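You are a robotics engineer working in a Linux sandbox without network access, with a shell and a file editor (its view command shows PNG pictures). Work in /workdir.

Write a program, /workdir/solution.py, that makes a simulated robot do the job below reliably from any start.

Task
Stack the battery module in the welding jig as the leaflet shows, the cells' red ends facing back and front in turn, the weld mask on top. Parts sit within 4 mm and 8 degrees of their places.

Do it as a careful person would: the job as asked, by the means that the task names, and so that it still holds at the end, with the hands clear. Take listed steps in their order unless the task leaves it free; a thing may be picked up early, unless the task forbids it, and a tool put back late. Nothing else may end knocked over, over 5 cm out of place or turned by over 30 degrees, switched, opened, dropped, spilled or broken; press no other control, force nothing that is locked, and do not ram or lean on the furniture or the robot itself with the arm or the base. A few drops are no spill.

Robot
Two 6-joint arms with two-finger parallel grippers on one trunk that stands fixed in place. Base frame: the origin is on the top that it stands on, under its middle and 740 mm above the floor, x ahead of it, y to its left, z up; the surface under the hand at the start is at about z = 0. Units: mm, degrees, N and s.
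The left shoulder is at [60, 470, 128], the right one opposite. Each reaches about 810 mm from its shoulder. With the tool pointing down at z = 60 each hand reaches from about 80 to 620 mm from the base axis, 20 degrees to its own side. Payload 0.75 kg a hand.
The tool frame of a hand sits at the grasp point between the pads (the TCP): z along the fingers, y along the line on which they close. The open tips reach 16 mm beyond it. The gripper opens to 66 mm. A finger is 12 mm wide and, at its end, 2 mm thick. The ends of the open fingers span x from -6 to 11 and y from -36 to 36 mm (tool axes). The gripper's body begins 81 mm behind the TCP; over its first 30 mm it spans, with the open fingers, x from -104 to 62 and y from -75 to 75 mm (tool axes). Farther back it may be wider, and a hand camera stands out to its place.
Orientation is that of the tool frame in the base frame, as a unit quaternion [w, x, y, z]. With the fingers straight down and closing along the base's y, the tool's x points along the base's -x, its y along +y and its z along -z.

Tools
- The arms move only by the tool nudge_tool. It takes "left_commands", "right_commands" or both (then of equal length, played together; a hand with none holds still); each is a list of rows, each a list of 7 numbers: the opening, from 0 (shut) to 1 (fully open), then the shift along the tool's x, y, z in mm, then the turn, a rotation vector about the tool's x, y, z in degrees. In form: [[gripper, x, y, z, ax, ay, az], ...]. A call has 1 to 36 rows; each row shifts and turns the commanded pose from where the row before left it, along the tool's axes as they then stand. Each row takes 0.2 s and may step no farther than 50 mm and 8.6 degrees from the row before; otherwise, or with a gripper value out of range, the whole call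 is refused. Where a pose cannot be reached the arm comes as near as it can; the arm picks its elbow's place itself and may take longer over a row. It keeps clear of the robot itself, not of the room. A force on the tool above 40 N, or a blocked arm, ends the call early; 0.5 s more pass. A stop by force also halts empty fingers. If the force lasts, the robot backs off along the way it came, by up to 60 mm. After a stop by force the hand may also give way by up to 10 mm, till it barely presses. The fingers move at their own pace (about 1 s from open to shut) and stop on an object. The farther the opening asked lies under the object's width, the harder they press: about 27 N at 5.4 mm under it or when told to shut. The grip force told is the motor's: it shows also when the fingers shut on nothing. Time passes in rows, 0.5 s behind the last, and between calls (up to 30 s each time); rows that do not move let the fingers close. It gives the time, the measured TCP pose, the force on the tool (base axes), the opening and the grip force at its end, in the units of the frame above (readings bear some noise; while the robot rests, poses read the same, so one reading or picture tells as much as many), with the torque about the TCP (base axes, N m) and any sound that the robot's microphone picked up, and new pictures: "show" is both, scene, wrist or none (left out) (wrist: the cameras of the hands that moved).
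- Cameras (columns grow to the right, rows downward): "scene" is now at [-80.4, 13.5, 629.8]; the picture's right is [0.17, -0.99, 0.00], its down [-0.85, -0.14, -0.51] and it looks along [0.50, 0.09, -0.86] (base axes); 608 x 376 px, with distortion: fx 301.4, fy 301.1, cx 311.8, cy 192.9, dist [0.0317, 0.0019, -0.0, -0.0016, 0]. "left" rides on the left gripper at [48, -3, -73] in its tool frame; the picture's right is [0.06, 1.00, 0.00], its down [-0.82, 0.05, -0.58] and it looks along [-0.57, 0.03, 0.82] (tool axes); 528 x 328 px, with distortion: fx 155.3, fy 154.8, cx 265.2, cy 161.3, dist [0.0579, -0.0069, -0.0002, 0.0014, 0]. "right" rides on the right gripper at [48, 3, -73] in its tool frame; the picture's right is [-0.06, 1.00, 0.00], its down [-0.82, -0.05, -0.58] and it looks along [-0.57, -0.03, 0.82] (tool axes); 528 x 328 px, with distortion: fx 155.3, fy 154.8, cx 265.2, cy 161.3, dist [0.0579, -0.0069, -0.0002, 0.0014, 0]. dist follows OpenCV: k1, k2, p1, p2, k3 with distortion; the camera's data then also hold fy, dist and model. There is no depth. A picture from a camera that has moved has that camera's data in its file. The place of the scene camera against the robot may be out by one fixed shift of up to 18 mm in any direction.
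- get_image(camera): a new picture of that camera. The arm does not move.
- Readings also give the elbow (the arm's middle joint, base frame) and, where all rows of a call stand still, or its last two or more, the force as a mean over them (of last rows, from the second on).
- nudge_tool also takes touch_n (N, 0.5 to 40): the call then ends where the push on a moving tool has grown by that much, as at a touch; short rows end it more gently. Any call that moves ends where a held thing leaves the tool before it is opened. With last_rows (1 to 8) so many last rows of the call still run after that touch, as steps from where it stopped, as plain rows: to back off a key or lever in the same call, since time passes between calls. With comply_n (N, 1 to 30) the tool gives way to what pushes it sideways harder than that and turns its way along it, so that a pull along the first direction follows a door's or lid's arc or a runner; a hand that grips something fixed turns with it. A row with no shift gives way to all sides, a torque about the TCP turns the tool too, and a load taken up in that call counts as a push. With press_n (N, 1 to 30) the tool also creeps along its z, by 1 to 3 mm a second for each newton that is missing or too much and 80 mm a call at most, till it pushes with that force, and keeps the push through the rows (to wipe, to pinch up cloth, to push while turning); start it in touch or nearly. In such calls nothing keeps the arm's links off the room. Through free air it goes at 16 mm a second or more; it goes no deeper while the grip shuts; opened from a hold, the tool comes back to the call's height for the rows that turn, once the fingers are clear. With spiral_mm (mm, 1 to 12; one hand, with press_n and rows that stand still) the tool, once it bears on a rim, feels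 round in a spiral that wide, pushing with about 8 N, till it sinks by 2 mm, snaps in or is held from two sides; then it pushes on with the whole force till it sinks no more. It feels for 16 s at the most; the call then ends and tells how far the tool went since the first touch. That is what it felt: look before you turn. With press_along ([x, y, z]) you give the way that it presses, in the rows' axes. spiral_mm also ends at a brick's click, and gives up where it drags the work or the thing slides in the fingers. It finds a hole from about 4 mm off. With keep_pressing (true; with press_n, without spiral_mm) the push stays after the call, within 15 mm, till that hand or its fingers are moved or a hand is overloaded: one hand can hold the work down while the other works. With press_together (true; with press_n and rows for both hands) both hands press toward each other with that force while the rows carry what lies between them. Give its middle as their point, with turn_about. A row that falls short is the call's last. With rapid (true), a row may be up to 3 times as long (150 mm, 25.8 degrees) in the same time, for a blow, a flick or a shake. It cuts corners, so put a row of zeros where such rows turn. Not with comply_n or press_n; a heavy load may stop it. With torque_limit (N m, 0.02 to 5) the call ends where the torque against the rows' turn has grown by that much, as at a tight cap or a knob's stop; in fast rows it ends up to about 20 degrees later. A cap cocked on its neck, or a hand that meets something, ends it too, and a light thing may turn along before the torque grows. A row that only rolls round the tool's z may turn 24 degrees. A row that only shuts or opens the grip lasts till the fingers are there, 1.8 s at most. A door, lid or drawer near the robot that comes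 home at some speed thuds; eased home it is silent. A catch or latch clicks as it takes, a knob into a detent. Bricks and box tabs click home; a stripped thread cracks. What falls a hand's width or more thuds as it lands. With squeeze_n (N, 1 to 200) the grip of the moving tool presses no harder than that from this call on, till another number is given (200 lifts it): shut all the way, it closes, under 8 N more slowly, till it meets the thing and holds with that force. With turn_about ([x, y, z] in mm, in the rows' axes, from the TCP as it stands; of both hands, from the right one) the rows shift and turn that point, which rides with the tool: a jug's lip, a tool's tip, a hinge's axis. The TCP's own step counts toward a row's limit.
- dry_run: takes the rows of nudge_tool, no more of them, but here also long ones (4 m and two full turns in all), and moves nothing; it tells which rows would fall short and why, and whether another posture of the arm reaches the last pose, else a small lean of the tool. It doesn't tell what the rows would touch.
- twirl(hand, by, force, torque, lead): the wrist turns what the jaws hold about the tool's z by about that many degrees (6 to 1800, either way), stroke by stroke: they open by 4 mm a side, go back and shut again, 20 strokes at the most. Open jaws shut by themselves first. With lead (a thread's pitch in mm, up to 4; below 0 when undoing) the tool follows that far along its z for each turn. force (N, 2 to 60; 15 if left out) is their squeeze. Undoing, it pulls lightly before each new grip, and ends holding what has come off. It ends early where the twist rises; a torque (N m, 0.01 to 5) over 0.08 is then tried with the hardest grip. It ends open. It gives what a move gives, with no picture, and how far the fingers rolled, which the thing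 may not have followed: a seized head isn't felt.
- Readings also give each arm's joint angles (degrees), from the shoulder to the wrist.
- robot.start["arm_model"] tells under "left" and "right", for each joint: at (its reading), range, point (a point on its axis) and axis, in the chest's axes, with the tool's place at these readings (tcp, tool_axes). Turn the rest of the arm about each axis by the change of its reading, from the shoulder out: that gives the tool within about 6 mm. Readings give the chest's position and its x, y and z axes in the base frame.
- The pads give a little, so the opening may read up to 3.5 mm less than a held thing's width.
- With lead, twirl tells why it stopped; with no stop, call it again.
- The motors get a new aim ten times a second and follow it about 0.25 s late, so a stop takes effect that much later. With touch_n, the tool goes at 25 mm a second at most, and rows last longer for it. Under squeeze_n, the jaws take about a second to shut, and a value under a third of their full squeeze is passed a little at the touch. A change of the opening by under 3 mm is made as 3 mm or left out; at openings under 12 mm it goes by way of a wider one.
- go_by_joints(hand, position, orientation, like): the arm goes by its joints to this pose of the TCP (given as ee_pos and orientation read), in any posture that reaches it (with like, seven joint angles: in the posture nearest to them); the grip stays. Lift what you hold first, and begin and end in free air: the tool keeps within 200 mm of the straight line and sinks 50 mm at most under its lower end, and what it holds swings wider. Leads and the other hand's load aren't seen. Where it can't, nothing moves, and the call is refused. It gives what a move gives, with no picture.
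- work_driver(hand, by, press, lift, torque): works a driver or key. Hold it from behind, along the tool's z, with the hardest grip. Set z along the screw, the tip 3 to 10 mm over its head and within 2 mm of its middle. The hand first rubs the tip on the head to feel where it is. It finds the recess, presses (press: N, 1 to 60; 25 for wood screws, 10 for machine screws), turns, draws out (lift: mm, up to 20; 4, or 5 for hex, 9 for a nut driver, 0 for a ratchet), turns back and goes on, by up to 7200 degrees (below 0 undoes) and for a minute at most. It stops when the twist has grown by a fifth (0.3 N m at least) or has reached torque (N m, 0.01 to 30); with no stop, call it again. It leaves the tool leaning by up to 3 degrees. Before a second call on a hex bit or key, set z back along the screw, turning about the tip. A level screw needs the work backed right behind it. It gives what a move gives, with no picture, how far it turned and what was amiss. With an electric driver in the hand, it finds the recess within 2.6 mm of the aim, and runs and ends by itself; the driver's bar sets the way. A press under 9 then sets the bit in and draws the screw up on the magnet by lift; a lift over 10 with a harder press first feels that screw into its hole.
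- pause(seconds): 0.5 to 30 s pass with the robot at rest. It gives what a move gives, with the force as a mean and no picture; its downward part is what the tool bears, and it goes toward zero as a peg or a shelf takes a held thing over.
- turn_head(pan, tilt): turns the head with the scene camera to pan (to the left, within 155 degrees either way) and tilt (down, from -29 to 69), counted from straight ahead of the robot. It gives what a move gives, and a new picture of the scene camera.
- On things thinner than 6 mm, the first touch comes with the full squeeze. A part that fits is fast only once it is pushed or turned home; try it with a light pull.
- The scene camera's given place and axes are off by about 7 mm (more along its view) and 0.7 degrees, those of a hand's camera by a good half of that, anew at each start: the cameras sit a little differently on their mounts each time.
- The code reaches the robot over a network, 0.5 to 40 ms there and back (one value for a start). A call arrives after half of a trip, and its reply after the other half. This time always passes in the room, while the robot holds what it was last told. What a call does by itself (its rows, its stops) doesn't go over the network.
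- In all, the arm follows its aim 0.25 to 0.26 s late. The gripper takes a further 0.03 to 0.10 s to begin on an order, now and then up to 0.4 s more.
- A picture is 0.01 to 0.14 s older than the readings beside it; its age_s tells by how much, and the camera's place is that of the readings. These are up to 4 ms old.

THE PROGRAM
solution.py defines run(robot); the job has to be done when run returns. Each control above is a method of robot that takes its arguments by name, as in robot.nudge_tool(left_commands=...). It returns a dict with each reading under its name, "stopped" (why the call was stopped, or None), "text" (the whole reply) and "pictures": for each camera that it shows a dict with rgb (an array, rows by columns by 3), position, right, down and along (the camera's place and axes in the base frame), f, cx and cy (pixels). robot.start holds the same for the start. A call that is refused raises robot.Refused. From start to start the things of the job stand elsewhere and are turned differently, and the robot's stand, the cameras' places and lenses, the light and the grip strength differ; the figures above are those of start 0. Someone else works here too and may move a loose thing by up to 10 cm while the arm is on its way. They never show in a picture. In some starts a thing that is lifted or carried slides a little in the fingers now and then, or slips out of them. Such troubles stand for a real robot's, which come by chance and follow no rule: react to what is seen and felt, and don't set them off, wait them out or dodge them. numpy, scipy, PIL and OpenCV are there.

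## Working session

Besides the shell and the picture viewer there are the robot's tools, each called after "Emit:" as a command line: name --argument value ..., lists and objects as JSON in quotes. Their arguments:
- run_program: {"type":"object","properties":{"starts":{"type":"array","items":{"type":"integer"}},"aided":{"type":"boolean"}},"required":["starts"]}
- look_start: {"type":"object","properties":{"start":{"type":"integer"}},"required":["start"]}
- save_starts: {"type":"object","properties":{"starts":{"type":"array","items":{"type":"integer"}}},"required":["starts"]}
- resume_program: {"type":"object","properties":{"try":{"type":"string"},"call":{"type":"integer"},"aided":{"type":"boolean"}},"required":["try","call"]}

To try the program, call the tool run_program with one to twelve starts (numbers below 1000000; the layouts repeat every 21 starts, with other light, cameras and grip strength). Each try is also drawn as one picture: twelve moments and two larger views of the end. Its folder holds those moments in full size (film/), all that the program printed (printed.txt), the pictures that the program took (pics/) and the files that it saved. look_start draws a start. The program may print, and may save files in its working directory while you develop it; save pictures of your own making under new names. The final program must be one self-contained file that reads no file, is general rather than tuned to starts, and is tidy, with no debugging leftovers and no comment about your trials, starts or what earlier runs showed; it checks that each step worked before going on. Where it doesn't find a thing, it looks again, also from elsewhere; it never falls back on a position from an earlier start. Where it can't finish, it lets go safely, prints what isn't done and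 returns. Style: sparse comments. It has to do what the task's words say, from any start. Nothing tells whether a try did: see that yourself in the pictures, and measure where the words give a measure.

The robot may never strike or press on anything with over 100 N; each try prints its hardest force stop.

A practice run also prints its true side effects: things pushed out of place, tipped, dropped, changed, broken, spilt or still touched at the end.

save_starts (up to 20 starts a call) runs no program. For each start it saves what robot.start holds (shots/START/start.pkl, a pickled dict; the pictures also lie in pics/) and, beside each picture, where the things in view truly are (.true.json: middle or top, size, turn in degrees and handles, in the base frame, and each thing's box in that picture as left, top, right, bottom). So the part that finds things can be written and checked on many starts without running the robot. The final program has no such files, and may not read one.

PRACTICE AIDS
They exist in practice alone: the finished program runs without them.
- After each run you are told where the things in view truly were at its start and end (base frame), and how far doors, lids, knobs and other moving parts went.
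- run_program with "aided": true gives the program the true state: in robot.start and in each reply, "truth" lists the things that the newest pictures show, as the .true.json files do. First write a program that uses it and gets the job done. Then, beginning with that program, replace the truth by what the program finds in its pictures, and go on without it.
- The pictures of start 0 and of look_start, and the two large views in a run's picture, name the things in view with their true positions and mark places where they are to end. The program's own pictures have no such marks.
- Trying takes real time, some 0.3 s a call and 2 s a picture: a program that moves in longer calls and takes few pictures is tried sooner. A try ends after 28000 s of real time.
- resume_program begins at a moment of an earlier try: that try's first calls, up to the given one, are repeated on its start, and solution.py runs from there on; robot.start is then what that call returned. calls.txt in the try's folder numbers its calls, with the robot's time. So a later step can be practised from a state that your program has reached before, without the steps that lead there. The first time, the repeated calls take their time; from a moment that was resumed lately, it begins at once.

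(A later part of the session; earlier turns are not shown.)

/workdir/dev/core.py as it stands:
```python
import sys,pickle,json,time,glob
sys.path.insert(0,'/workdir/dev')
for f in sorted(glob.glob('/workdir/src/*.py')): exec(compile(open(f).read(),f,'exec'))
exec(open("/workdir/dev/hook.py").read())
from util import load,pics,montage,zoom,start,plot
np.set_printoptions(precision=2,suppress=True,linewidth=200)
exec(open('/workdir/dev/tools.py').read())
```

```bash
cd /workdir; cat src/g_world.py; ls runs/031_start59 runs/031_start59/film
```

```text
# ---------------------------------------------------------------- what is where

NOISE = spread([.15, .15, .25, .1, .1, .08])
SURE = np.zeros((6, 6))
ROUGH = [8, 8, .5, .2, .2, 4]
LINKS = ('link', 'black link', 'red link')


def swung(angle, pads=PADS):
    return pads @ pose(R=rot([0, angle, 0])) @ inv(pads)


def shifted(near, pads, doubt):
    """The fit of a held thing that has moved down, along the pads or round them, if that explains the picture much better."""
    moves = [(down, 0, 0) for down in range(-6, 19, 4)] + [(0, along, 0) for along in (-6, -3, 3, 6)]
    moves += [(down, 0, swing) for down in (-5, 0) for swing in (-15, -10, -5, 5, 10, 15)]
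    if near.score < near.shape.need:
        moves += itertools.product(range(-8, 29, 4), range(-12, 13, 3), range(-18, 19, 6))
    ahead = pads[:3, 0] * [1, 1, 0]
    guesses = [near.guess @ swung(swing, pads) @ pose(along * ahead - [0, 0, down]) for down, along, swing in moves]
    fit = hunt(near.view, near.shape, guesses, near.prior + doubt, near.others, Fit.evidence)
    gain = .15 if near.shape in [SHAPES[kind] for kind in LINKS] else .04
    if fit and fit.score > max(near.score + gain, .4) and fit.evidence() > near.evidence() + .07 * near.seen:
        return fit


class Thing:
    """Its pose is kept in the frame of the arm that holds it, else of the base it rests in, else of the robot."""

    def __init__(self, kind, base=None):
        self.kind, self.shape = kind, SHAPES[kind]
        self.holder, self.base, self.place, self.haunts, self.tried = None, base, None, [], []
        self.lost = self.done = self.handled = False


class World:
    def __init__(self, robot):
        self.belief = Belief()
        self.arms = [Arm(robot, hand, self.belief) for hand in ('left', 'right')]
        self.head = Head(robot, self.belief)
        self.things, self.area = [], None
        self.stand = self.add('stand', np.eye(4), np.zeros(6))

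    def add(self, kind, T=None, sigmas=ROUGH, base=None):
        thing = Thing(kind, base)
        self.things.append(thing)
        self.locate(thing, np.eye(4) if T is None else T, sigmas, base)
        thing.lost = T is None
        return thing

    def locate(self, thing, T, sigmas, base=None):
        thing.base, thing.lost = base, False
        self.belief.set(thing, T, spread(sigmas))

    def known(self):
        return [t for t in self.things if not t.lost and not (t.base and t.base.lost)]

    def where(self, thing):
        T = self.belief[thing]
        return thing.holder.tool() @ T if thing.holder else self.belief[thing.base] @ T if thing.base else T

    def in_the_way(self, view, thing, T):
        """The other things that may hide a thing at pose T in the camera's frame, in that frame."""
        def extent(shape, pose_):
            X = apply(pose_, shape.corners.reshape(-1, 3))
            return (X[:, :2] / np.maximum(X[:, 2:], 1)).min(0), (X[:, :2] / np.maximum(X[:, 2:], 1)).max(0)
        low, high = extent(thing.shape, T)
        found = []
        for other in self.things:
            if other is not thing and other.kind != 'table' and (other in self.known() or other.base is thing):
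                To = T @ self.belief[other] if other.base is thing else inv(view.T) @ self.where(other)
                a, b = extent(other.shape, To)
                if (a < high + .1).all() and (b > low - .1).all():
                    found.append((other.shape, To))
        return found

    def match(self, view, thing, doubt=SURE, shape=None):
        """The fit of a thing where it is expected, with some added doubt."""
        belief, source, own = self.belief, view.source, thing.holder is view.source
        C, terms = (belief[source.mount], [(source.mount, np.eye(6))]) if own else source.camera(view)
        T = inv(C) @ (belief[thing] if own else self.where(thing))
        terms = [(key, -adjoint(inv(T)) @ block) for key, block in terms]
        terms += thing.holder.sway(thing.holder.q, thing) if thing.holder and not own else [(thing, np.eye(6))]
        H = belief.matrix(terms + ([(thing.base, adjoint(inv(belief[thing])))] if thing.base else []))
        others = () if shape else self.in_the_way(view, thing, T)
        return H, Fit(view, shape or thing.shape, T, H @ belief.cov @ H.T + doubt + NOISE, others)

    def see(self, view, thing, need=None, doubt=SURE, shape=None):
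        """Whether the thing is where it is expected; if so, all estimates learn from it."""
        H, fit = self.match(view, thing, doubt, shape)
        note_fit(view, thing, fit)  #dev
        if fit.score < (need or thing.shape.need) or fit.seen < 8:
            return False
        self.belief.loosen(thing, doubt)
        self.belief.update(H, fit.prior, untwist(inv(fit.guess) @ fit.T), fit.cov)
        view.T = view.source.camera(view)[0]
        return True

    def see_either(self, view, thing, doubt, wide):
        """The same, but with the wide doubt where that explains the picture much better."""
        near, far = (self.match(view, thing, d)[1] for d in (doubt, wide))
        return self.see(view, thing, doubt=wide if far.evidence() > near.evidence() + .07 * near.seen else doubt)

    def turn_round(self, view, thing):
        """Turns the estimate round, and says so, if a part that has a front fits the picture better that way."""
        fit = self.match(view, thing)[1]
        other = Fit(view, thing.shape, fit.T @ pose(yaw=180), fit.prior, fit.others, wide=False)
        if thing.shape.period == 360 and other.score > fit.score + .02:
            note('  turned round', thing.kind, fit.score, other.score)  #dev
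            self.locate(thing, self.belief[thing] @ pose(yaw=180), [1, 1, .5, .5, .5, 1], thing.base)
            return True

    def see_held(self, views, thing):
        """Sees how a thing sits in the fingers, allowing that it has slid or swung round the pads."""
        held = self.belief[thing]
        pads = inv(held) @ PADS
        steady, loose = spread([.3, .05, .3, .05, .4, .1], pads), spread([.7, .2, 1.3, .3, 1.5, .3], pads)
        nears = [self.match(view, thing, steady)[1] for view in views]
        moves = []
        for near, far in ((near, shifted(near, pads, loose)) for near in nears):
            if far:
                move = inv(near.guess) @ far.T
                others = [Fit(n.view, n.shape, n.guess @ move, n.prior + loose / 2, n.others).evidence() - n.evidence() for n in nears if n is not near]
                moves.append((far.evidence() - near.evidence() + sum(others) - .05 * sum(n.seen for n in nears), move))
                note('  shifted', thing.kind, near.view.source.hand, near.score, far.score, untwist(inv(pads) @ move @ pads), others, moves[-1][0])  #dev
        gain, move = max(moves, key=lambda m: m[0], default=(0, None))
        if gain > 0:
            self.belief.set(thing, held @ move, spread([1, .4, 1, .6, 1.2, .6], inv(held @ move) @ PADS))
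        return any([self.see(view, thing, thing.shape.need - .07, steady / len(views)) for view in views])

    def see_fingers(self, view):
        fingers = Thing('stand')
        fingers.holder = view.source
        self.belief.set(fingers, np.eye(4), np.zeros((6, 6)))
        hidden, view.hidden = view.hidden, np.zeros_like(view.hidden)
        found = self.see(view, fingers, .4, shape=finger_shape(view.width))
        view.hidden = hidden
        return found

    def uncovered(self, view, over=0):
        """Where the picture shows none of the known things that are taller than `over`."""
        cover = np.zeros((view.h, view.w), np.uint8)
        for thing in (t for t in self.known() if t.kind != 'table' and t.shape.top > over):
            for box in apply(inv(view.T) @ self.where(thing), thing.shape.corners):
                X = np.concatenate([np.linspace(box[a], box[a | bit], 8) for a in range(8) for bit in (1, 2, 4) if not a & bit])
                X = X[X[:, 2] > 10]
                if len(X) > 2:
                    cv2.fillConvexPoly(cover, cv2.convexHull(np.round(view.project(X)).astype(np.int32)), 1)
        return 1 - np.maximum(cv2.dilate(cover, np.ones((5, 5))), view.hidden).astype(np.float32)

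    def marks(self, thing):
        """The coloured marks of a thing; of a holder, with the parts that are still in it."""
        inside = [self.belief[t][:2, 3] for t in self.things if t.base is thing]
        return [m for m in thing.shape.marks if not thing.shape.holds or m[2] <= thing.shape.top
                or any(abs(m[1] - y) < 16 and abs(m[0] - x) < 45 for x, y in inside)]

    def tumble(self, views, thing, area=None):
        """The likeliest pose of a lost cell or plate, which may lie in any way, and its score."""
        x0, x1, y0, y1 = area or self.area
        masks = []
        for view in views:
            x, y, _ = view.on_level(np.argwhere(np.ones((view.h, view.w)))[:, ::-1], 30).T.reshape(3, view.h, view.w)
            masks.append(self.uncovered(view, 35) * (x > x0 - 20) * (x < x1 + 20) * (y > y0 - 20) * (y < y1 + 20))
        return tumble(views, masks, thing.shape)

    def leads(self, view, thing, area=None, count=1):
        """Where on the table the picture suggests a lost thing, with scores."""
        if thing.shape.skin:
            return [self.tumble([view], thing, area)]
        yaws = range(0, thing.shape.period, 15 if thing.kind in LINKS else 4)
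        return sweep(view, self.marks(thing), area or self.area, yaws, self.uncovered(view), count)

    def confirm(self, view, thing, T):
        """Takes a lost thing as found if a hand's picture shows its edges and colours near pose T."""
        turns = (-24, -12, 0, 12, 24) if thing.kind in LINKS else (0,)
        found = []
        for k, rest in enumerate(thing.shape.rests if thing.handled else thing.shape.rests[:1]):
            guesses = [inv(view.T) @ T @ pose(yaw=turn + back) @ rest for turn in turns for back in (0, 180)[:1 + (k > 0)]]
            doubt = spread([4, 4, 1.5, .5, .5, 4], inv(rest))
            fit = hunt(view, thing.shape, guesses, doubt, self.in_the_way(view, thing, inv(view.T) @ T @ rest))
            if fit and fit.seen > 50:
                note('  confirm', thing.kind, k, fit.score, fit.seen, likeness(view, self.marks(thing), flat(view.T @ fit.T @ inv(rest), 0)), untwist(view.T @ fit.T @ inv(rest)))  #dev
                found.append((fit.score, flat(view.T @ fit.T @ inv(rest), 0), rest))
        score, T, rest = max(found, key=lambda f: f[0], default=(0, T, None))
        if score < .42 or likeness(view, self.marks(thing), T) < (.35 if upright(rest) else .15):
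            return False
        self.locate(thing, T @ rest, np.abs(np.reshape([2, 2, .5, .3, .3, 2], (2, 3)) @ rest[:3, :3]).ravel())
        thing.lost = not self.see(view, thing, .36)
        return not thing.lost


class Room:
    """The boxes that a hand and its load must keep clear of."""

    def __init__(self, world, without=(), extra=()):
        shapes = [*((t.shape, world.where(t)) for t in world.known() if not t.holder and t not in without), *extra]
        frames = np.array([T @ pose(box.mean(0)) for shape, T in shapes for box in shape.boxes])
        self.half = np.concatenate([shape.boxes[:, 1] - shape.boxes[:, 0] for shape, _ in shapes]) / 2
        self.centre, self.axes, self.size = frames[:, :3, 3], frames[:, :3, :3], norm(self.half, 1)

    def clearance(self, T, balls, floor=True):
        X = apply(T, balls[:, :3])
        low, high = X.min(0) - 45, X.max(0) + 45
        near = norm(self.centre - np.clip(self.centre, low, high), 1) < self.size
        gap = (X[:, 2] - balls[:, 3]).min() if floor else 40.0
        if near.any():
            axes = self.axes[near].transpose(2, 0, 1)
            local = (axes @ X.T - (axes * self.centre[near]).sum(2, keepdims=True)).astype(np.float32)
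            d = np.abs(local) - self.half[near].T[:, :, None].astype(np.float32)
            gap = min(gap, (np.sqrt((np.maximum(d, 0) ** 2).sum(0)) + np.minimum(d.max(0), 0) - balls[:, 3]).min())
        return min(gap, 40.0)


def shape_balls(shape, T=np.eye(4)):
    """Points all over a shape at pose T."""
    X = [np.stack(np.meshgrid(*(np.linspace(a, b, int((b - a) / 12) + 2) for a, b in box.T)), -1).reshape(-1, 3) for box in shape.boxes]
    X = apply(T, np.concatenate(X))
    return np.c_[X, np.zeros(len(X))]


def route(arm, goal, clearance, barred):
    """A short way in joint space from the arm's place to the goal that keeps well clear of everything, or None."""
    error = arm.error(goal)

    def gap(q):
        return clearance(arm.chain.fk(q + error))

    nodes, least = [arm.q, goal], min(7, gap(arm.q) - 1.5, gap(goal) - 1.5)
    for q in (arm.q, goal):
        T = arm.tool(q)
        inward = np.r_[arm.shoulder[:2] - T[:2, 3], 0]
        shifts = [(0, 0, z) for z in (40, 90, 150)] + [(x, 0, z) for x in (-90, 90) for z in (10, 70)]
        shifts += [inward / norm(inward) * r + [0, 0, z] for r, z in ((40, 40), (70, 0), (70, 90), (140, 60), (140, 140), (-70, 90))]
        nodes += [n for n in (arm.joints_for(pose(s) @ T, q) for s in shifts) if n is not None]
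        nodes.append(np.array([q[0], -5, 74, 0, 111, q[5]]))
    random = np.random.default_rng(0)

    def freedom(q):
        return gap(q) + .1 * arm.chain.fk(q)[2, 3]

    def climb(q):
        """Small random steps out of a narrow place."""
        for step in random.normal(size=(250, 6)) * [3, 3, 4, 2, 4, 4]:
            if arm.chain.allows(q + step) and min(gap(q + step), gap(q + step / 2)) > least and freedom(q + step) > freedom(q):
                q = q + step
                yield q

    for _ in range(3):
        way = shortest(nodes, [arm.chain.fk(q)[:3, 3] for q in nodes], gap, least, barred)
        if way:
            return way
        nodes += [*list(climb(arm.q))[:40:2], *list(climb(goal))[:40:2]]


def shortest(nodes, places, gap, least, barred):
    """The cheapest way from the first node to the second, with a toll on narrow gaps."""
    def length(i, j):
        return max(norm(places[i] - places[j]), 2.5 * np.abs(nodes[i] - nodes[j]).max())

    def toll(i, j):
        n, total = int(length(i, j) / 12) + 1, 0.0
        for k in sorted(range(1, n + 1), key=lambda k: (k * .618) % 1):
            room = gap(nodes[i] + (nodes[j] - nodes[i]) * k / n)
            if room < least:
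                return np.inf
            total += max(0, 30 - room) ** 2 / 6
        return np.inf if barred(np.linspace(nodes[i], nodes[j], min(n, 30) + 1)[1:]).any() else total

    queue, came = [(0.0, 0.0, 0, 0, True)], {}
    while queue:
        guess, cost, i, j, checked = heapq.heappop(queue)
        if j in came or guess == np.inf:
            continue
        if not checked:
            extra = toll(i, j)
            heapq.heappush(queue, (guess + extra, cost + extra, i, j, True))
            continue
        came[j] = i
        if j == 1:
            way = [1]
            while came[way[-1]]:
                way.append(came[way[-1]])
            return [nodes[k] for k in reversed(way)]
        for k in set(range(len(nodes))) - set(came):
            c = cost + length(j, k) + 15
            heapq.heappush(queue, (c + length(k, 1), c, j, k, False))
runs/031_start59:
calls.txt
film
film.png
log.pkl
notes.txt
pics
printed.txt
solution.py

runs/031_start59/film:
00_0s.png
01_44s.png
02_102s.png
03_197s.png
04_316s.png
05_487s.png
06_710s.png
07_861s.png
08_1070s.png
09_1366s.png
10_1621s.png
11_1762s.png
```

```bash
cd /workdir; cat dev/n.sh; W=170 bash dev/n.sh 031_start59 420 980 'try|sink|grip miss|width|depth|peck|tipped|slid' | head -150
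```

```text
# n.sh run from to [exclude-regex]
awk -v a=${2:-0} -v b=${3:-99999} '$1+0>=a && $1+0<=b && $1 ~ /^[0-9]+$/' /workdir/runs/$1/notes.txt | grep -vE "${4:- try |  fit }" | sed -E 's/  +/ /g; s/\[ /[/g; s/ \]/]/g' | cut -c1-${W:-130}
437 STOPPED stopped in row 17 (left hand): the held thing left the tool; the commanded pose is now the measured one
439 TROUBLE the left arm stopped: stopped in row 17 (left hand): the held thing left the tool; the commanded pose is now the measured one
456 leads cell 0.99 [138.4 -19.1]
465 fit 182 cell 0.20 143 [-1.3 6. -0.4 6. 0.5 -1.1] chi 2.06
465 fit 183 cell 0.14 83 [0.2 5.1 -0.5 3.9 -0.2 1.6] chi 1.48
465 fit 184 cell 0.08 140 [1. 7.9 -4.4 0.2 -2.5 0.7] chi 2.93
465 tumble 0.62 True [130.6 20.4 58.] [-0.9 0.1 0.5]
467 fit 185 jig 0.59 198 [-8.1 4.6 1.9 -0.1 0.3 0.5] chi 1.08
467 leads cell 0.85 [138.3 31.2]
475 fit 186 cell 0.15 150 [3.6 1. -0.5 -3.5 -3.7 -0.4] chi 2.20
475 fit 187 cell 0.15 171 [-3.4 12. 0.6 6.4 1.7 -2.4] chi 3.05
475 fit 188 cell 0.07 181 [-1.6 0.1 -1.4 -2.8 1.5 4.1] chi 2.00
475 tumble 0.51 True [143.5 25.1 76.7] [-0.3 0.1 0.9]
477 leads
480 leads
483 leads
486 leads cell 0.78 [515.3 -521.]
490 leads cell 0.59 [543.2 -570.8]
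496 fit 189 cell 0.38 51 [-0.3 -11.8 0.2 -6.5 0.1 -1.7] chi 2.83
496 fit 190 cell 0.19 133 [-3.8 -9.2 -1. -11.7 4.2 0.5] chi 4.18
496 fit 191 cell 0.01 110 [3. 2.8 -0. 1.3 -1.4 0.3] chi 0.94
496 tumble 0.39 True [527.2 -636.7 63.3] [-0.9 0.1 0.4]
498 leads cell 0.71 [274.7 -573.3]
504 fit 192 cell 0.53 45 [-0.1 1.3 -11.7 1.5 0.1 -0.1] chi 3.57
504 fit 193 cell 0.26 98 [2.7 0.5 1.2 -0.3 -0. -0.1] chi 1.28
504 fit 194 cell 0.24 93 [1.3 0.2 -0.2 -0.4 0. -0.1] chi 1.01
504 tumble 0.45 False [352.1 -645.7 28.4] [-1. 0. 0.]
556 carry cell left [414.1 365.5 5.8 -0.1 -0.2 2.9] lean 0.00 56 0.00 False
559 fit 195 tray 0.53 103 [-0.3 0.2 0.6 -0. 0.1 -0.] chi 0.94
559 fit 196 cell 0.65 137 [0.2 -0.9 -0.7 -0.1 0.2 -0.] chi 1.01
561 fit 197 tray 0.55 100 [-0.1 0.1 0.3 -0. 0.1 0.] chi 0.82
561 fit 198 cell 0.68 142 [0.1 -0. -0.4 0.1 -0. 0.] chi 0.74
569 fit 199 cell held 0.60 176 [0.2 -0. -0.7 0.4 -0.1 -0.] chi 0.96
570 put cell False [120. 0. 0. 0. 0. 0.]
590 fit 200 cell held 0.55 177 [0. 0.2 -0.1 0.2 0. -0.] chi 0.62
593 fit 201 cell held 0.54 178 [0. 1.4 0.2 1. 0. -0.] chi 2.25
593 seat 1.39 1.62 [-1.6 -1.5 -1.4 -0.8 0.1 -0.2]
597 fit 202 cell 0.59 158 [1.5 2. 1.2 0.1 0. 0.2] chi 1.79
597 placed cell [1.3 1.6 0.4 0. 0. 0.2]
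613 carry cell right [121.3 1.6 0.4 0. 0. 0.2] lean 0.00 56 0.00 False
616 fit 203 cell 0.56 156 [0.2 -2.3 -0.2 0.1 -0. 0.4] chi 1.42
618 fit 204 cell 0.56 161 [-0.1 -0.1 0.2 0. -0. 0.1] chi 0.56
625 fit 205 cell held 0.51 177 [-0.4 0.2 0.7 -0. 0.3 -0.1] chi 1.03
625 put cell True [0. -48.4 12. 0. 0. 0.]
634 fit 206 jig 0.53 132 [1.3 -0.5 0. 0.2 -0.2 0.1] chi 2.36
634 fit 207 cell held 0.55 178 [-0. 0. -0.1 -0. 0. -0.] chi 0.37
636 fit 208 jig 0.49 115 [-0. 0.2 -0.1 0.2 -0. 0.] chi 1.55
636 fit 209 cell held 0.53 178 [-0. 0.1 0. 0.1 0. -0.] chi 0.30
644 fit 210 jig 0.44 107 [-0.3 0.6 -0.1 0.2 -0. -0.1] chi 1.93
644 fit 211 cell held 0.55 158 [-0. -0.9 -0. -0.6 0. 0.] chi 1.42
646 fit 212 jig 0.43 105 [-0.3 0.2 0.4 0.1 -0. -0.1] chi 1.47
646 fit 213 cell held 0.55 153 [-0. -0.1 0. -0.1 0. 0.] chi 0.28
654 fit 214 jig 0.37 106 [0.2 0.2 -0.1 0.2 0.1 0.] chi 1.44
654 fit 215 cell held 0.52 142 [-0. -0. 0. -0. 0. 0.] chi 0.24
658 fit 216 jig 0.46 107 [0.5 0.6 0.4 -0.3 0.1 0.1] chi 3.22
658 fit 217 cell held 0.49 117 [0. -0.3 0.1 -0.3 -0. 0.] chi 0.79
658 seat 1.08 1.20 [-0.5 -0.8 -1.1 -0.2 0.2 -0.1]
662 fit 218 jig 0.40 162 [0.1 -0.6 0.2 0.1 -0.1 -0.1] chi 2.42
662 fit 219 cell 0.63 124 [0.6 0.3 0.4 -0.2 0.2 0.6] chi 1.09
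662 placed cell [0.5 0.3 0.3 -0.2 0.2 0.6]
662 checkpoint 12
662 carry cell left [417.4 303.6 5.9 -0.2 -0.2 2.9] lean 0.00 56 0.00 False
665 fit 220 tray 0.68 74 [0.2 -1.5 0.5 -0.2 0.1 0.] chi 1.83
665 fit 221 cell 0.66 138 [-0. -0.7 -0.9 0.6 0.3 0.2] chi 1.44
667 fit 222 tray 0.70 70 [-0.1 -0.5 0.3 -0. 0.1 0.] chi 1.34
667 fit 223 cell 0.67 143 [0. 0. -0.5 0.1 -0.1 0.] chi 1.30
677 fit 224 cell held 0.60 177 [0.2 -0.5 -0.3 -0.2 -0.1 0.2] chi 0.56
677 put cell True [0. 48.4 12. 0. 0. 180.]
680 fit 225 jig 0.47 114 [-0.3 1.3 -0.3 0.1 0.1 -0.] chi 1.49
680 fit 226 cell held 0.54 177 [0.1 -0.1 -0. -0. -0.1 -0.1] chi 0.41
682 fit 227 jig 0.48 94 [0.1 0.2 -0.2 0. 0. 0.] chi 0.70
682 fit 228 cell held 0.56 177 [-0.1 0.5 0. 0.3 0.1 0.] chi 0.90
687 fit 229 jig 0.42 72 [0.3 0.2 0.1 -0. -0.1 -0.] chi 1.10
687 fit 230 cell held 0.56 156 [0. -0.4 -0.1 -0.2 -0. -0.] chi 0.60
689 fit 231 jig 0.50 50 [-0.5 0.1 -0.2 -0.1 -0. 0.1] chi 1.95
689 fit 232 cell held 0.55 148 [0. -0.1 -0. -0. -0. -0.1] chi 0.32
697 fit 233 jig 0.46 38 [0.1 0.2 -0.1 -0. 0. 0.1] chi 0.86
697 fit 234 cell held 0.55 141 [0. 0.1 0. 0.1 -0. -0.] chi 0.28
701 fit 235 jig 0.30 55 [0. -0. 0.6 -0.2 -0. -0.] chi 1.24
701 fit 236 cell held 0.56 115 [-0. 0.1 0.1 0. -0. 0.] chi 0.37
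701 seat 1.83 1.86 [0.3 -0. -1.8 -0.1 0. -0.]
705 fit 237 jig 0.49 92 [0.1 0.2 -0.2 -0.1 -0.2 0.] chi 1.25
705 fit 238 cell 0.64 122 [-0.2 -0.2 1.1 0.3 -0.2 0.1] chi 1.05
705 placed cell [-0.2 -0.2 1. 0.3 -0.2 0.1]
705 checkpoint 11
705 carry cell left [420.8 241.4 6. -0.2 -0. 2.9] lean 10.00 56 0.00 False
707 fit 239 tray 0.74 139 [-0.8 -2. 0.4 -0.1 0.1 0.2] chi 2.63
707 fit 240 cell 0.61 147 [-0.2 0.1 -1.3 0.5 0. 0.1] chi 1.77
709 fit 241 tray 0.75 135 [0.1 -0.4 0.4 0.1 -0. 0.1] chi 1.64
709 fit 242 cell 0.63 154 [-0.2 0.3 -0.6 0.1 0.2 0.2] chi 1.26
714 fit 243 cell held 0.52 185 [-0.7 -0.7 -0.1 -0.2 0.3 0.4] chi 1.36
714 put cell True [0. -16.1 12. 0. 0. 180.]
717 fit 244 jig 0.41 48 [-0. 0. 0.4 0. -0.1 0.] chi 0.80
717 fit 245 cell held 0.62 184 [0.5 0.4 -0.2 0.1 -0.3 -0.3] chi 2.03
719 fit 246 jig 0.51 49 [0.1 -0. -0. -0. -0.1 0.] chi 0.65
719 fit 247 cell held 0.61 184 [0.2 0.1 -0.1 0. -0.1 -0.1] chi 0.79
725 fit 248 jig 0.50 48 [0.4 0.2 0.1 0. -0.2 0.1] chi 1.20
725 fit 249 cell held 0.63 160 [0. 0.1 -0. 0.1 -0. -0.1] chi 0.39
727 fit 250 jig 0.64 17 [-0. -0. 0.1 -0. 0.1 0.1] chi 0.66
727 fit 251 cell held 0.64 153 [0. 0.1 0. 0. -0. -0.] chi 0.31
734 fit 252 jig 0.42 34 [-0. 0. -0.1 0. 0. 0.] chi 0.25
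734 fit 253 cell held 0.62 143 [0. 0. -0. 0. -0. -0.] chi 0.12
739 fit 254 jig 0.28 44 [0. -0.2 0.4 -0.1 0. 0.] chi 1.23
739 fit 255 cell held 0.60 110 [-0. 0.1 0.1 0.1 0. 0.] chi 0.40
739 seat 1.54 1.62 [-0.2 0.9 -1.5 0. 0.1 -0.1]
743 fit 256 jig 0.54 100 [-0.3 0.4 -0.6 0.1 0.2 -0.] chi 1.52
743 fit 257 cell 0.68 123 [-0.2 -0.2 0.9 0.5 -0.2 -0.1] chi 1.02
743 placed cell [-0.2 -0.1 0.7 0.5 -0.2 -0.1]
743 checkpoint 10
782 carry cell right [297.7 -645.4 28.3 0.9 89.8 0.3] lean 30.00 27.60 0.00 True
784 fit 258 cell 0.50 77 [0.3 -5.1 0.2 -0.4 -0.3 8.9] chi 3.25
786 fit 259 cell 0.02 62 [0.1 0. -0.1 0. -0.1 -0.] chi 0.12
786 TROUBLE the cell is not where it should be
794 leads
796 fit 260 jig 0.62 162 [-8.6 4.6 2. -0.1 0.3 0.5] chi 1.13
796 leads cell 0.80 [128.3 21.2]
804 fit 261 cell 0.17 125 [-3.8 6.7 -3.7 3.7 -1.8 2.6] chi 2.87
804 fit 262 cell 0.12 111 [0.9 -0.9 3.5 -0.4 -1.1 0.4] chi 1.22
804 fit 263 cell 0.05 147 [-0.6 -0.5 0.2 1.2 1.4 -2.6] chi 1.22
804 tumble 0.30 True [183.9 -15. 145.3] [0.2 0.4 0.9]
807 leads
810 leads
813 leads
816 leads cell 0.72 [508.6 -527.4]
820 leads cell 0.82 [552.6 -548.5]
826 fit 264 cell 0.01 124 [-0.1 0.1 0.1 -0. -0.1 0.] chi 0.09
826 fit 265 cell 0.06 161 [6.8 11.2 0.2 6.4 -2.7 -1.7] chi 3.14
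826 fit 266 cell 0.00 132 [0. -0.2 -0. 0.2 -0.1 0.1] chi 0.15
826 tumble 0.37 True [511.5 -565.5 122.4] [-0.4 -0.2 0.9]
828 leads cell 0.80 [357.9 -548.2]
834 fit 267 cell 0.17 131 [-1. 0.6 -1.2 2.5 1.3 -0.7] chi 1.17
834 fit 268 cell 0.03 116 [0.3 -0.7 0.3 -1.7 -0.3 -0.6] chi 0.68
834 fit 269 cell 0.05 147 [-0.1 -1. 0. 0.2 0.3 -0.2] chi 0.42
834 tumble 0.34 True [371.5 -581.5 97.4] [-0.9 0.1 0.5]
836 leads
838 leads cell 0.34 [208.5 -75.4]
845 fit 270 cell 0.29 60 [3.2 4.8 -3.2 2.4 -7.9 1.4] chi 3.37
845 fit 271 cell 0.14 80 [-6.6 3. 0.9 1.3 4.4 2.5] chi 2.01
845 fit 272 cell 0.12 96 [-3.7 -0.7 -5. -0.3 1.5 -2.] chi 1.96
845 tumble 0.31 True [177.8 -36.3 160.4] [-0.2 0.5 0.8]
848 leads
851 leads cell 1.00 [112.2 21.6]
855 leads
857 leads
859 leads
861 fit 273 jig 0.65 174 [-7.8 2.7 2.3 -0.2 0.3 0.5] chi 1.09
861 leads cell 0.78 [120.1 -28.7]
869 fit 274 cell 0.24 118 [6.2 4. 4.3 1.3 -1.5 1.5] chi 2.38
869 fit 275 cell 0.12 191 [-6.7 4.2 -4.5 4. 8.1 -0.8] chi 3.36
869 fit 276 cell 0.04 140 [2.9 -0.3 0.6 0.5 0.2 0.2] chi 1.06
```

View /workdir/runs/031_start59/film.png

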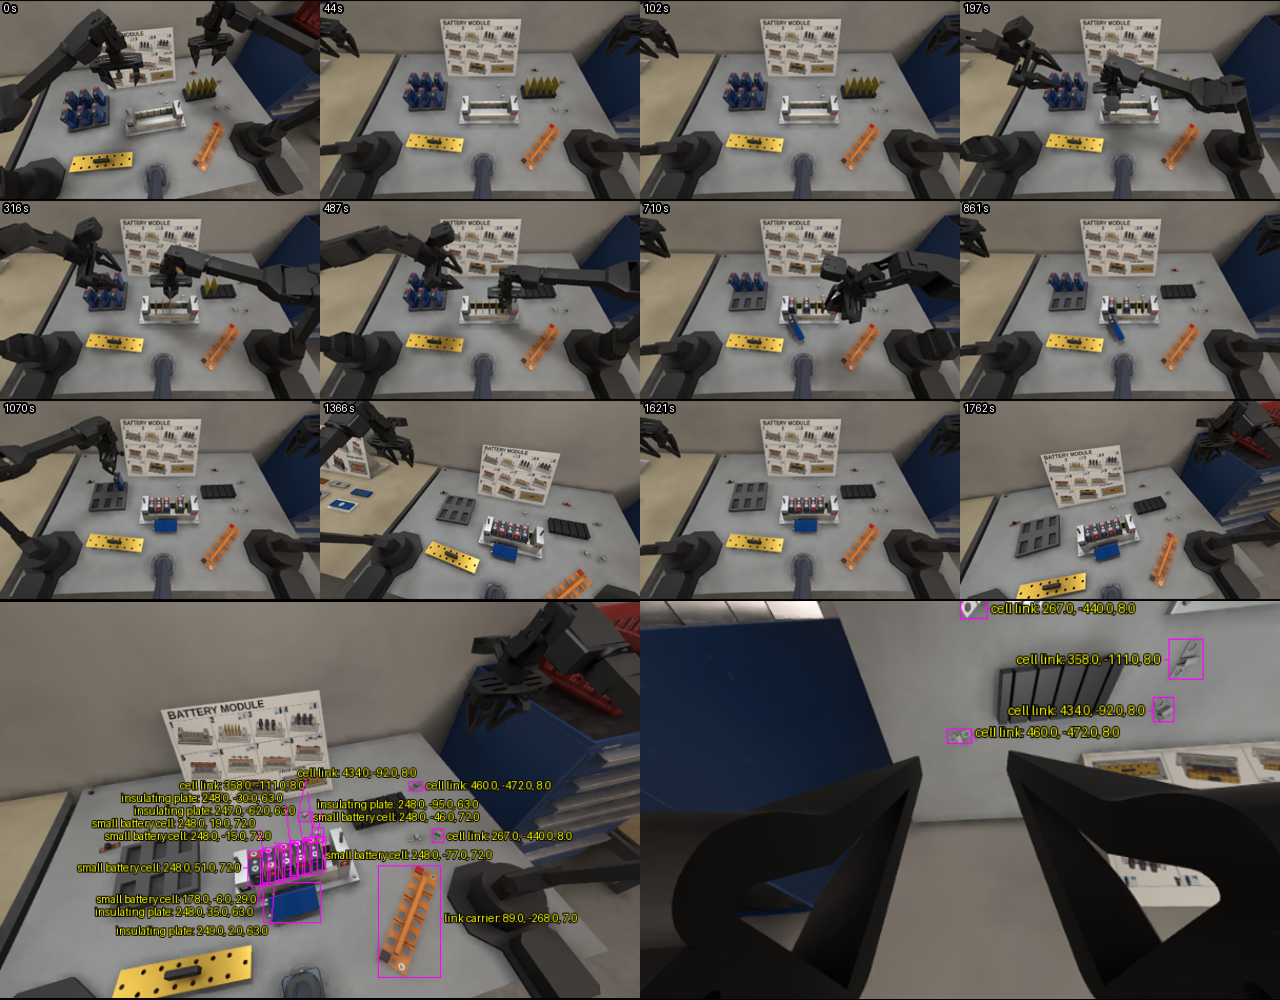

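```bash
cd /workdir; W=170 bash dev/n.sh 031_start59 940 990 | head -40; grep -v '^$' runs/031_start59/printed.txt | tail -5; cat dev/sf.py; cd dev; python sf.py 031_start59 182 183 184 186 s=1 cols=2
```

```text
944 tumble 0.28 True [152.3 15.6 62.3] [-0.7 -0.3 0.6]
946 leads
948 leads
950 leads
952 leads cell 0.86 [123.5 18.5]
953 leads cell 0.90 [119.9 -53.6]
960 tumble 0.30 True [188.2 -12.1 168.1] [0.5 -0. 0.9]
960 TROUBLE no cell was found
964 leads cell 0.73 [173.8 6.7]
972 tumble 0.49 False [180.6 -11.3 29.7] [0.7 0.8 0.]
972 TROUBLE no hand can bring the cell to its place
973 TROUBLE no hand can bring the cell to its place
974 TROUBLE no hand can bring the cell to its place
975 TROUBLE no hand can bring the cell to its place
976 TROUBLE no hand can bring the cell to its place
977 TROUBLE no hand can bring the cell to its place
Stopped because no hand can bring the cell to its place. Not placed: cell, carrier, link, link, link, link, link, black link, red link, mask.
calls 980 wall 1729 cpu 226
from core import *
a=sys.argv[1:];k=dict(x.split('=') for x in a if '=' in x)
showfits(a[0],[int(x) for x in a[1:] if '=' not in x],**{n:eval(v) for n,v in k.items()})
```

View /workdir/pics/a.png

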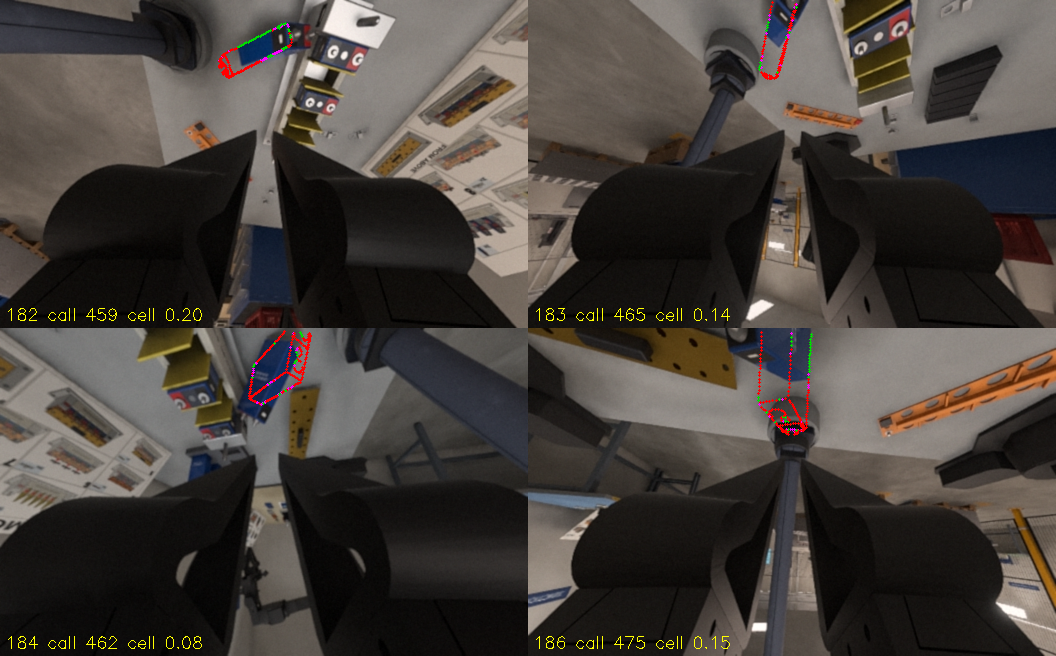

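```bash
cd /workdir; cat src/c_view.py
```

```text
# ---------------------------------------------------------------- pictures

class View:
    """One picture; T is the camera's pose as far as it is known."""

    def __init__(self, pic):
        self.f = np.array([pic['f'], pic.get('fy', pic['f'])])
        self.c = np.array([pic['cx'], pic['cy']])
        self.dist = np.array(pic.get('dist', [0] * 5), float)
        self.T = pose(pic['position'], rigid(np.array([pic['right'], pic['down'], pic['along']]).T))
        rgb = np.asarray(pic['rgb'], np.float32)
        self.h, self.w = rgb.shape[:2]
        self.hidden, self.mount, self.width = np.zeros((self.h, self.w), np.uint8), np.eye(4), 0.0
        px = rgb[::3, ::3].reshape(-1, 3)
        level = px.mean(1)
        grey = px[(level > np.percentile(level, 55)) & (level < 240) & (np.ptp(px, axis=1) < .3 * level)]
        self.rgb = rgb * (160 / np.maximum(np.median(grey if len(grey) > 50 else px, axis=0), 20)).astype(np.float32)
        smooth = cv2.GaussianBlur(self.rgb, (0, 0), .6)
        self.gx = cv2.Scharr(smooth, -1, 1, 0) / 32
        self.gy = cv2.Scharr(smooth, -1, 0, 1) / 32
        self.tints = None

    def project(self, X):
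        z = np.maximum(X[..., 2], 1e-3)
        x, y = np.clip(X[..., 0] / z, -2.4, 2.4), np.clip(X[..., 1] / z, -2.4, 2.4)
        k1, k2, p1, p2, k3 = self.dist
        r = x * x + y * y
        s = np.minimum(r, 5.0)
        g = 1 + s * (k1 + s * (k2 + s * k3))
        return np.stack([x * g + 2 * p1 * x * y + p2 * (r + 2 * x * x),
                         y * g + p1 * (r + 2 * y * y) + 2 * p2 * x * y], -1) * self.f + self.c

    def pixels(self, X):
        return self.project(apply(inv(self.T), X))

    def rays(self, uv):
        uv = np.asarray(uv, float).reshape(-1, 2)
        d = np.c_[(uv - self.c) / self.f, np.ones(len(uv))]
        for _ in range(12):
            d[:, :2] += .85 * (uv - self.project(d)) / self.f
        return d @ self.T[:3, :3].T

    def on_level(self, uv, z):
        d = self.rays(uv)
        return self.T[:3, 3] + d * ((z - self.T[2, 3]) / np.minimum(d[:, 2], -1e-3))[:, None]

    def between_fingers(self, C):
        X = apply(self.mount, C)
        return (np.abs(X[:, 1]) < self.width / 2 + .9) & (X[:, 2] < 8)

    def inside(self, uv, in_front=False):
        u, v = uv[..., 0], uv[..., 1]
        ok = (u > 3) & (v > 3) & (u < self.w - 4) & (v < self.h - 4)
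        return ok & (in_front | (self.hidden[np.where(ok, v + .5, 0).astype(int), np.where(ok, u + .5, 0).astype(int)] == 0))

    @staticmethod
    def sample(image, uv):
        m = np.ascontiguousarray(uv.reshape(len(uv), -1, 2), np.float32)
        out = cv2.remap(image, m, None, cv2.INTER_LINEAR, borderMode=cv2.BORDER_REPLICATE)
        return out.reshape(uv.shape[:-1] + image.shape[2:])

    def tint(self, name):
        """How much each pixel shows of a tint, from 0 to 1."""
        if self.tints is None:
            r, g, b = cv2.split(cv2.GaussianBlur(self.rgb, (0, 0), .6))
            grey, green = (r + g + b) / 3, (g - b) / (np.abs(r - b) + 3)
            warm = ramp((r - b) / (r + 25), .17, .33)
            level = cv2.medianBlur(np.clip(grey, 0, 255).astype(np.uint8), 11).astype(np.float32)
            rough = cv2.GaussianBlur(np.abs(grey - level) / (level + 30), (0, 0), 1.2)
            calm = max(np.percentile(rough, 30), .004)
            self.tints = {
                'blue': ramp((b - r) / (b + 25), .12, .3), 'yellow': warm * ramp(green, .52, .64),
                'orange': warm * ramp(green, .62, .52) * ramp(green, .06, .18), 'red': warm * ramp(green, .24, .1),
                'dark': ramp(np.maximum(r, b), 115, 80), 'busy': ramp(rough, 2.5 * calm, 2.5 * calm + .025)}
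        return self.tints[name]


class Edges:
    """The edge samples of a shape that a view shows when the shape has pose T in the camera's frame."""

    def __init__(self, view, shape, T, others=(), idx=None):
        self.view = view
        eye = inv(T)[:3, 3]
        sight = eye - shape.point
        side = np.cross(shape.along, sight)
        side /= norm(side, 1)[:, None] + 1e-9
        side *= np.sign((side * shape.out).sum(1) + 1e-6 * shape.radius + 1e-9)[:, None]
        crease = ((shape.out * sight > 0).sum(1) > 1) & (np.abs(shape.out).sum(1) > 1.9)
        out = np.where(crease[:, None], shape.out * .71, side)
        X = shape.point + (out - shape.out) * np.abs(shape.radius)[:, None]
        C = apply(T, X)
        uv = view.project(C)
        if idx is None:
            idx = np.flatnonzero((C[:, 2] > 8) & view.inside(uv, view.between_fingers(C)))
            if not shape.hollow:
                idx = idx[~blocked(eye, (X + .9 * shape.out * shape.radius[:, None])[idx], shape.boxes)]
            for other, To in others:
                back = inv(To)
                idx = idx[~blocked(back[:3, 3], apply(back, C[idx]), other.boxes, .3)]
        X, C, uv, out = X[idx], C[idx], uv[idx], out[idx]
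        D = np.stack([(view.project(C + .05 * T[:3, i]) - uv) / .05 for i in range(3)], -1)
        t = np.einsum('nij,nj->ni', D, shape.along[idx])
        stretch = norm(t, 1) + 1e-9
        n = np.c_[t[:, 1], -t[:, 0]] / stretch[:, None]
        n *= np.where(np.einsum('ni,nij,nj->n', n, D, out) < 0, -1, 1)[:, None]
        self.kind = np.where(crease[idx], ANY, shape.kind[idx])
        self.weight = shape.weight[idx] * np.minimum(1, stretch * shape.step / 2.5) * np.where(crease[idx], .4, 1)
        self.J2 = np.concatenate([D, np.cross(X[:, None], D) * RAD], 2)
        self.J = np.einsum('ni,nij->nj', n, self.J2)
        self.idx, self.X, self.uv, self.n = idx, X, uv, n

    def response(self, uv, keep=slice(None)):
        """Strength of the expected edge at uv (samples by places by 2)."""
        n, kind = self.n[keep].astype(np.float32), self.kind[keep]
        gx, gy = View.sample(self.view.gx, uv), View.sample(self.view.gy, uv)
        nx, ny = n[:, 0, None, None], n[:, 1, None, None]
        across, beside = gx * nx + gy * ny, gx * ny - gy * nx
        w = CHANNEL[kind][:, None]
        free = (kind == ANY)[:, None]
        a = np.where(free, np.sqrt((across ** 2).mean(2)), -(across * w).sum(2))
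        b = np.where(free, np.sqrt((beside ** 2).mean(2)), np.abs((beside * w).sum(2)))
        return np.maximum(a, 0), b

    def match(self, reach):
        """Offset along each normal to the likeliest edge, and how sure it is."""
        s = np.arange(-np.ceil(reach.max() + 1), np.ceil(reach.max() + 1) + .1, .5)
        a, b = self.response(self.uv[:, None] + s[None, :, None] * self.n[:, None])
        a = cv2.GaussianBlur(a.astype(np.float32), (5, 1), .8)
        mid = a[:, 1:-1]
        good = np.maximum(mid - .8 * b[:, 1:-1] - 1, 0)
        sure = good / (good + 4) * ((mid > a[:, :-2]) & (mid >= a[:, 2:]))
        k = (sure * np.exp(-2 * (s[1:-1] / reach[:, None]) ** 2)).argmax(1)
        i = np.arange(len(k))
        lo, top, hi = a[i, k], a[i, k + 1], a[i, k + 2]
        d = s[k + 1] + .25 * np.clip((hi - lo) / np.maximum(2 * top - lo - hi, 1e-6), -1, 1)
        return d, sure[i, k] * (np.abs(d) < reach)


def seeds(view, shape, guess, prior, others=(), count=4):
    """The best poses on a grid over the prior, with their scores."""
    e = Edges(view, shape, guess, others)
    if len(e.uv) < 8:
        return []
    keep = np.unique(np.linspace(0, len(e.uv) - 1, 220).astype(int))
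    L = np.linalg.cholesky(prior + 1e-8 * np.eye(6))
    _, sv, V = np.linalg.svd((e.J2[keep] @ L).reshape(-1, 6) / np.sqrt(len(keep)), full_matrices=False)
    pitch = 1.3
    while np.prod(2 * np.floor(2.8 * sv / pitch) + 1) > 8000:
        pitch *= 1.1
    axes = [np.arange(-m, m + 1) * pitch / s for m, s in zip(np.floor(2.8 * sv / pitch), np.maximum(sv, 1e-6))]
    grid = np.stack(np.meshgrid(*axes, indexing='ij'), -1).reshape(-1, 6)
    grid = grid[norm(grid, 1) < 3.3]
    x = grid @ V @ L.T
    shift = np.moveaxis(e.J2[keep] @ x.T, 1, 2).astype(np.float32)
    a, b = e.response(e.uv[keep, None] + shift, keep)
    good = np.maximum(a - .8 * b - 1, 0)
    score = e.weight[keep] @ (good / (good + 4)) / e.weight[keep].sum() - .004 * (grid ** 2).sum(1)
    found = []
    while len(found) < count and score.max() > -1:
        k = score.argmax()
        found.append((score[k], guess @ twist(x[k])))
        score[np.sqrt(((shift - shift[:, k:k + 1]) ** 2).sum(2).mean(0)) < 2.2 * pitch] = -1
    return found


class Fit:
    """Pose T of a shape in the camera's frame, refined on its edges from a guess with covariance `prior`."""

    def __init__(self, view, shape, guess, prior, others=(), wide=True):
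        self.view, self.shape, self.guess, self.others = view, shape, guess, others
        self.prior = prior + 1e-8 * np.eye(6)
        self.T, self.cov, self.score, self.seen = guess, self.prior, 0.0, 0.0
        starts = [T for _, T in seeds(view, shape, guess, prior, others)] if wide else [guess]
        tried = [t for t in map(self.refine, starts) if t]
        if tried:
            _, self.T, self.cov, self.score, self.seen, self.edges, self.offset = max(tried, key=lambda t: t[0])

    def evidence(self):
        return (self.score - .25) * self.seen

    def refine(self, T):
        info = np.linalg.inv(self.prior)
        for reach in (4.0, 3.0, 2.2, 1.8, 1.5, 1.5):
            e = Edges(self.view, self.shape, T, self.others, None if reach in (4.0, 1.8) else idx)
            idx = e.idx
            if len(idx) < 8:
                return None
            d, sure = e.match(np.full(len(idx), reach))
            x0, x = untwist(inv(self.guess) @ T), np.zeros(6)
            for _ in range(3):
                w = e.weight * sure / (1 + ((d - e.J @ x) / (.3 * reach)) ** 2)
                w *= min(1, 150 / (w.sum() + 1e-6)) / .7 ** 2
                H = e.J.T @ (e.J * w[:, None]) + info
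                x = np.linalg.solve(H, e.J.T @ (w * d) - info @ x0)
            T = T @ twist(x)
        r = d - e.J @ x
        seen = e.weight.sum()
        score = (e.weight * sure * np.exp(-.5 * (r / .6) ** 2)).sum() / seen
        return score - .003 * (x0 @ info @ x0), T, np.linalg.inv(H), score, seen, e, np.where(sure > .2, r, np.nan)


def hunt(view, shape, guesses, prior, others=(), merit=lambda fit: fit.score * min(1, fit.seen / 30)):
    """The best fit around any of several guesses."""
    found = sorted((s for T in guesses for s in seeds(view, shape, T, prior, others, 2)), key=lambda s: -s[0])
    fits = [Fit(view, shape, T, prior, others, wide=False) for _, T in found[:8]]
    return max(fits, key=merit, default=None)


def likeness(view, marks, T):
    """How well the colours agree with the marks of a shape at pose T: 1 at best."""
    uv = view.pixels(apply(T, [m[:3] for m in marks]))
    shown = [(m[4], View.sample(view.tint(m[3]), p[None])[0]) for m, p, ok in zip(marks, uv, view.inside(uv)) if ok]
    return sum(w * tint for w, tint in shown) / max(sum(w for w, _ in shown if w > 0), .1)


def coverage(view, maps, shape, p, R):
    """For many poses of a shape's middle: the solid angle over which its skin's colours are borne out, and the whole."""
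    point, normal, tint, shows = (np.array(column) for column in zip(*shape.skin))
    turns = (view.T[:3, :3].T @ R).transpose(0, 2, 1)
    C = point @ turns + apply(inv(view.T), p)[:, None]
    area = np.maximum(-(normal @ turns * C).sum(2), 0) / norm(C, 2) ** 3
    uv = view.project(C)
    agree = sum(View.sample(maps[name], uv) * (tint == name) for name in maps) * np.where(shows, 1, -1)
    return (area * agree).sum(1), area.sum(1)


def tumble(views, masks, shape, count=3000):
    """The pose, in any attitude, in which a shape's skin best covers its colours within the masks, and its score."""
    random, main = np.random.default_rng(0), shape.skin[0][2]
    maps = [{name: cv2.GaussianBlur((2 * view.tint(name) - 1) * mask, (0, 0), 1.5) * np.pad(np.ones((view.h - 2, view.w - 2)), 1)
             for name in {patch[2] for patch in shape.skin}} for view, mask in zip(views, masks)]
    flips = np.array([np.diag(d) for d in ((1, 1, 1), (-1, -1, 1), (1, -1, -1), (-1, 1, -1))])

    def scores(p, R):
        return sum(np.array(coverage(view, m, shape, p, R)) for view, m in zip(views, maps))

    spots = np.argwhere(maps[0][main] > .5)[:, ::-1]
    if len(spots) < 40:
        return 0.0, np.eye(4)
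    p = views[0].on_level(random.choice(spots, count), random.uniform(0, 80, count))
    R = Rotation.from_quat(random.normal(size=(count, 4))).as_matrix()
    for size in np.geomspace(25, .7, 18):
        p[:, 2] = np.maximum(p[:, 2], np.abs(R[:, 2]) @ (shape.middle - shape.boxes[0, 0]))
        best = np.argsort(-scores(p, R)[0])[:count // 10].repeat(10)
        step = random.normal(size=(count, 6)) * size * (np.arange(count) % 10 > 0)[:, None]
        flip = flips[random.integers(4, size=count) * (np.arange(count) % 10 > 7)]
        p, R = p[best] + .6 * step[:, :3], R[best] @ flip @ Rotation.from_rotvec(step[:, 3:] * RAD).as_matrix()
    agree, whole = scores(p[:1].repeat(4, 0), R[0] @ flips)
    k = np.argmax(agree / whole + .001 * (R[0] @ flips)[:, 2, 2])
    return agree[k] / whole[k], pose(p[0], R[0] @ flips[k]) @ pose(-shape.middle)


def sweep(view, marks, area, yaws, free=1, count=1, pitch=3.0):
    """Poses on the table, in the area (x0, x1, y0, y1), at which the colours agree best with the marks, with their scores."""
    pad = int(max(np.hypot(*m[:2]) for m in marks) / pitch) + 2
    xs, ys = (np.arange(a - pad * pitch, b + (pad + 1) * pitch, pitch) for a, b in (area[:2], area[2:]))
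    nx, ny = len(xs) - 2 * pad, len(ys) - 2 * pad
    layers = {}
    for z in {m[2] for m in marks}:
        C = apply(inv(view.T), np.stack(np.meshgrid(xs, ys, [z], indexing='ij'), -1)[:, :, 0])
        uv = view.project(C)
        shown = view.inside(uv) & (C[..., 2] > 10)
        for tint in {m[3] for m in marks if m[2] == z}:
            layers[z, tint] = View.sample(view.tint(tint) * free, uv) * shown
    best, turn = np.full((nx, ny), -9, np.float32), np.zeros((nx, ny))
    for yaw in yaws:
        total = np.zeros((nx, ny), np.float32)
        shifts = np.round(apply(pose(yaw=yaw), [m[:3] for m in marks])[:, :2] / pitch).astype(int) + pad
        for (i, j), (_, _, z, tint, weight) in zip(shifts, marks):
            total += np.float32(weight) * layers[z, tint][i:i + nx, j:j + ny]
        turn[total > best] = yaw
        best = np.maximum(best, total)
    found, r, full = [], int(30 / pitch), sum(m[4] for m in marks if m[4] > 0)
    for _ in range(count):
        i, j = np.unravel_index(best.argmax(), best.shape)
        found.append((float(best[i, j]) / full, pose([xs[i + pad], ys[j + pad], 0], yaw=turn[i, j])))
        best[max(i - r, 0):i + r + 1, max(j - r, 0):j + r + 1] = -9
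    return found
```

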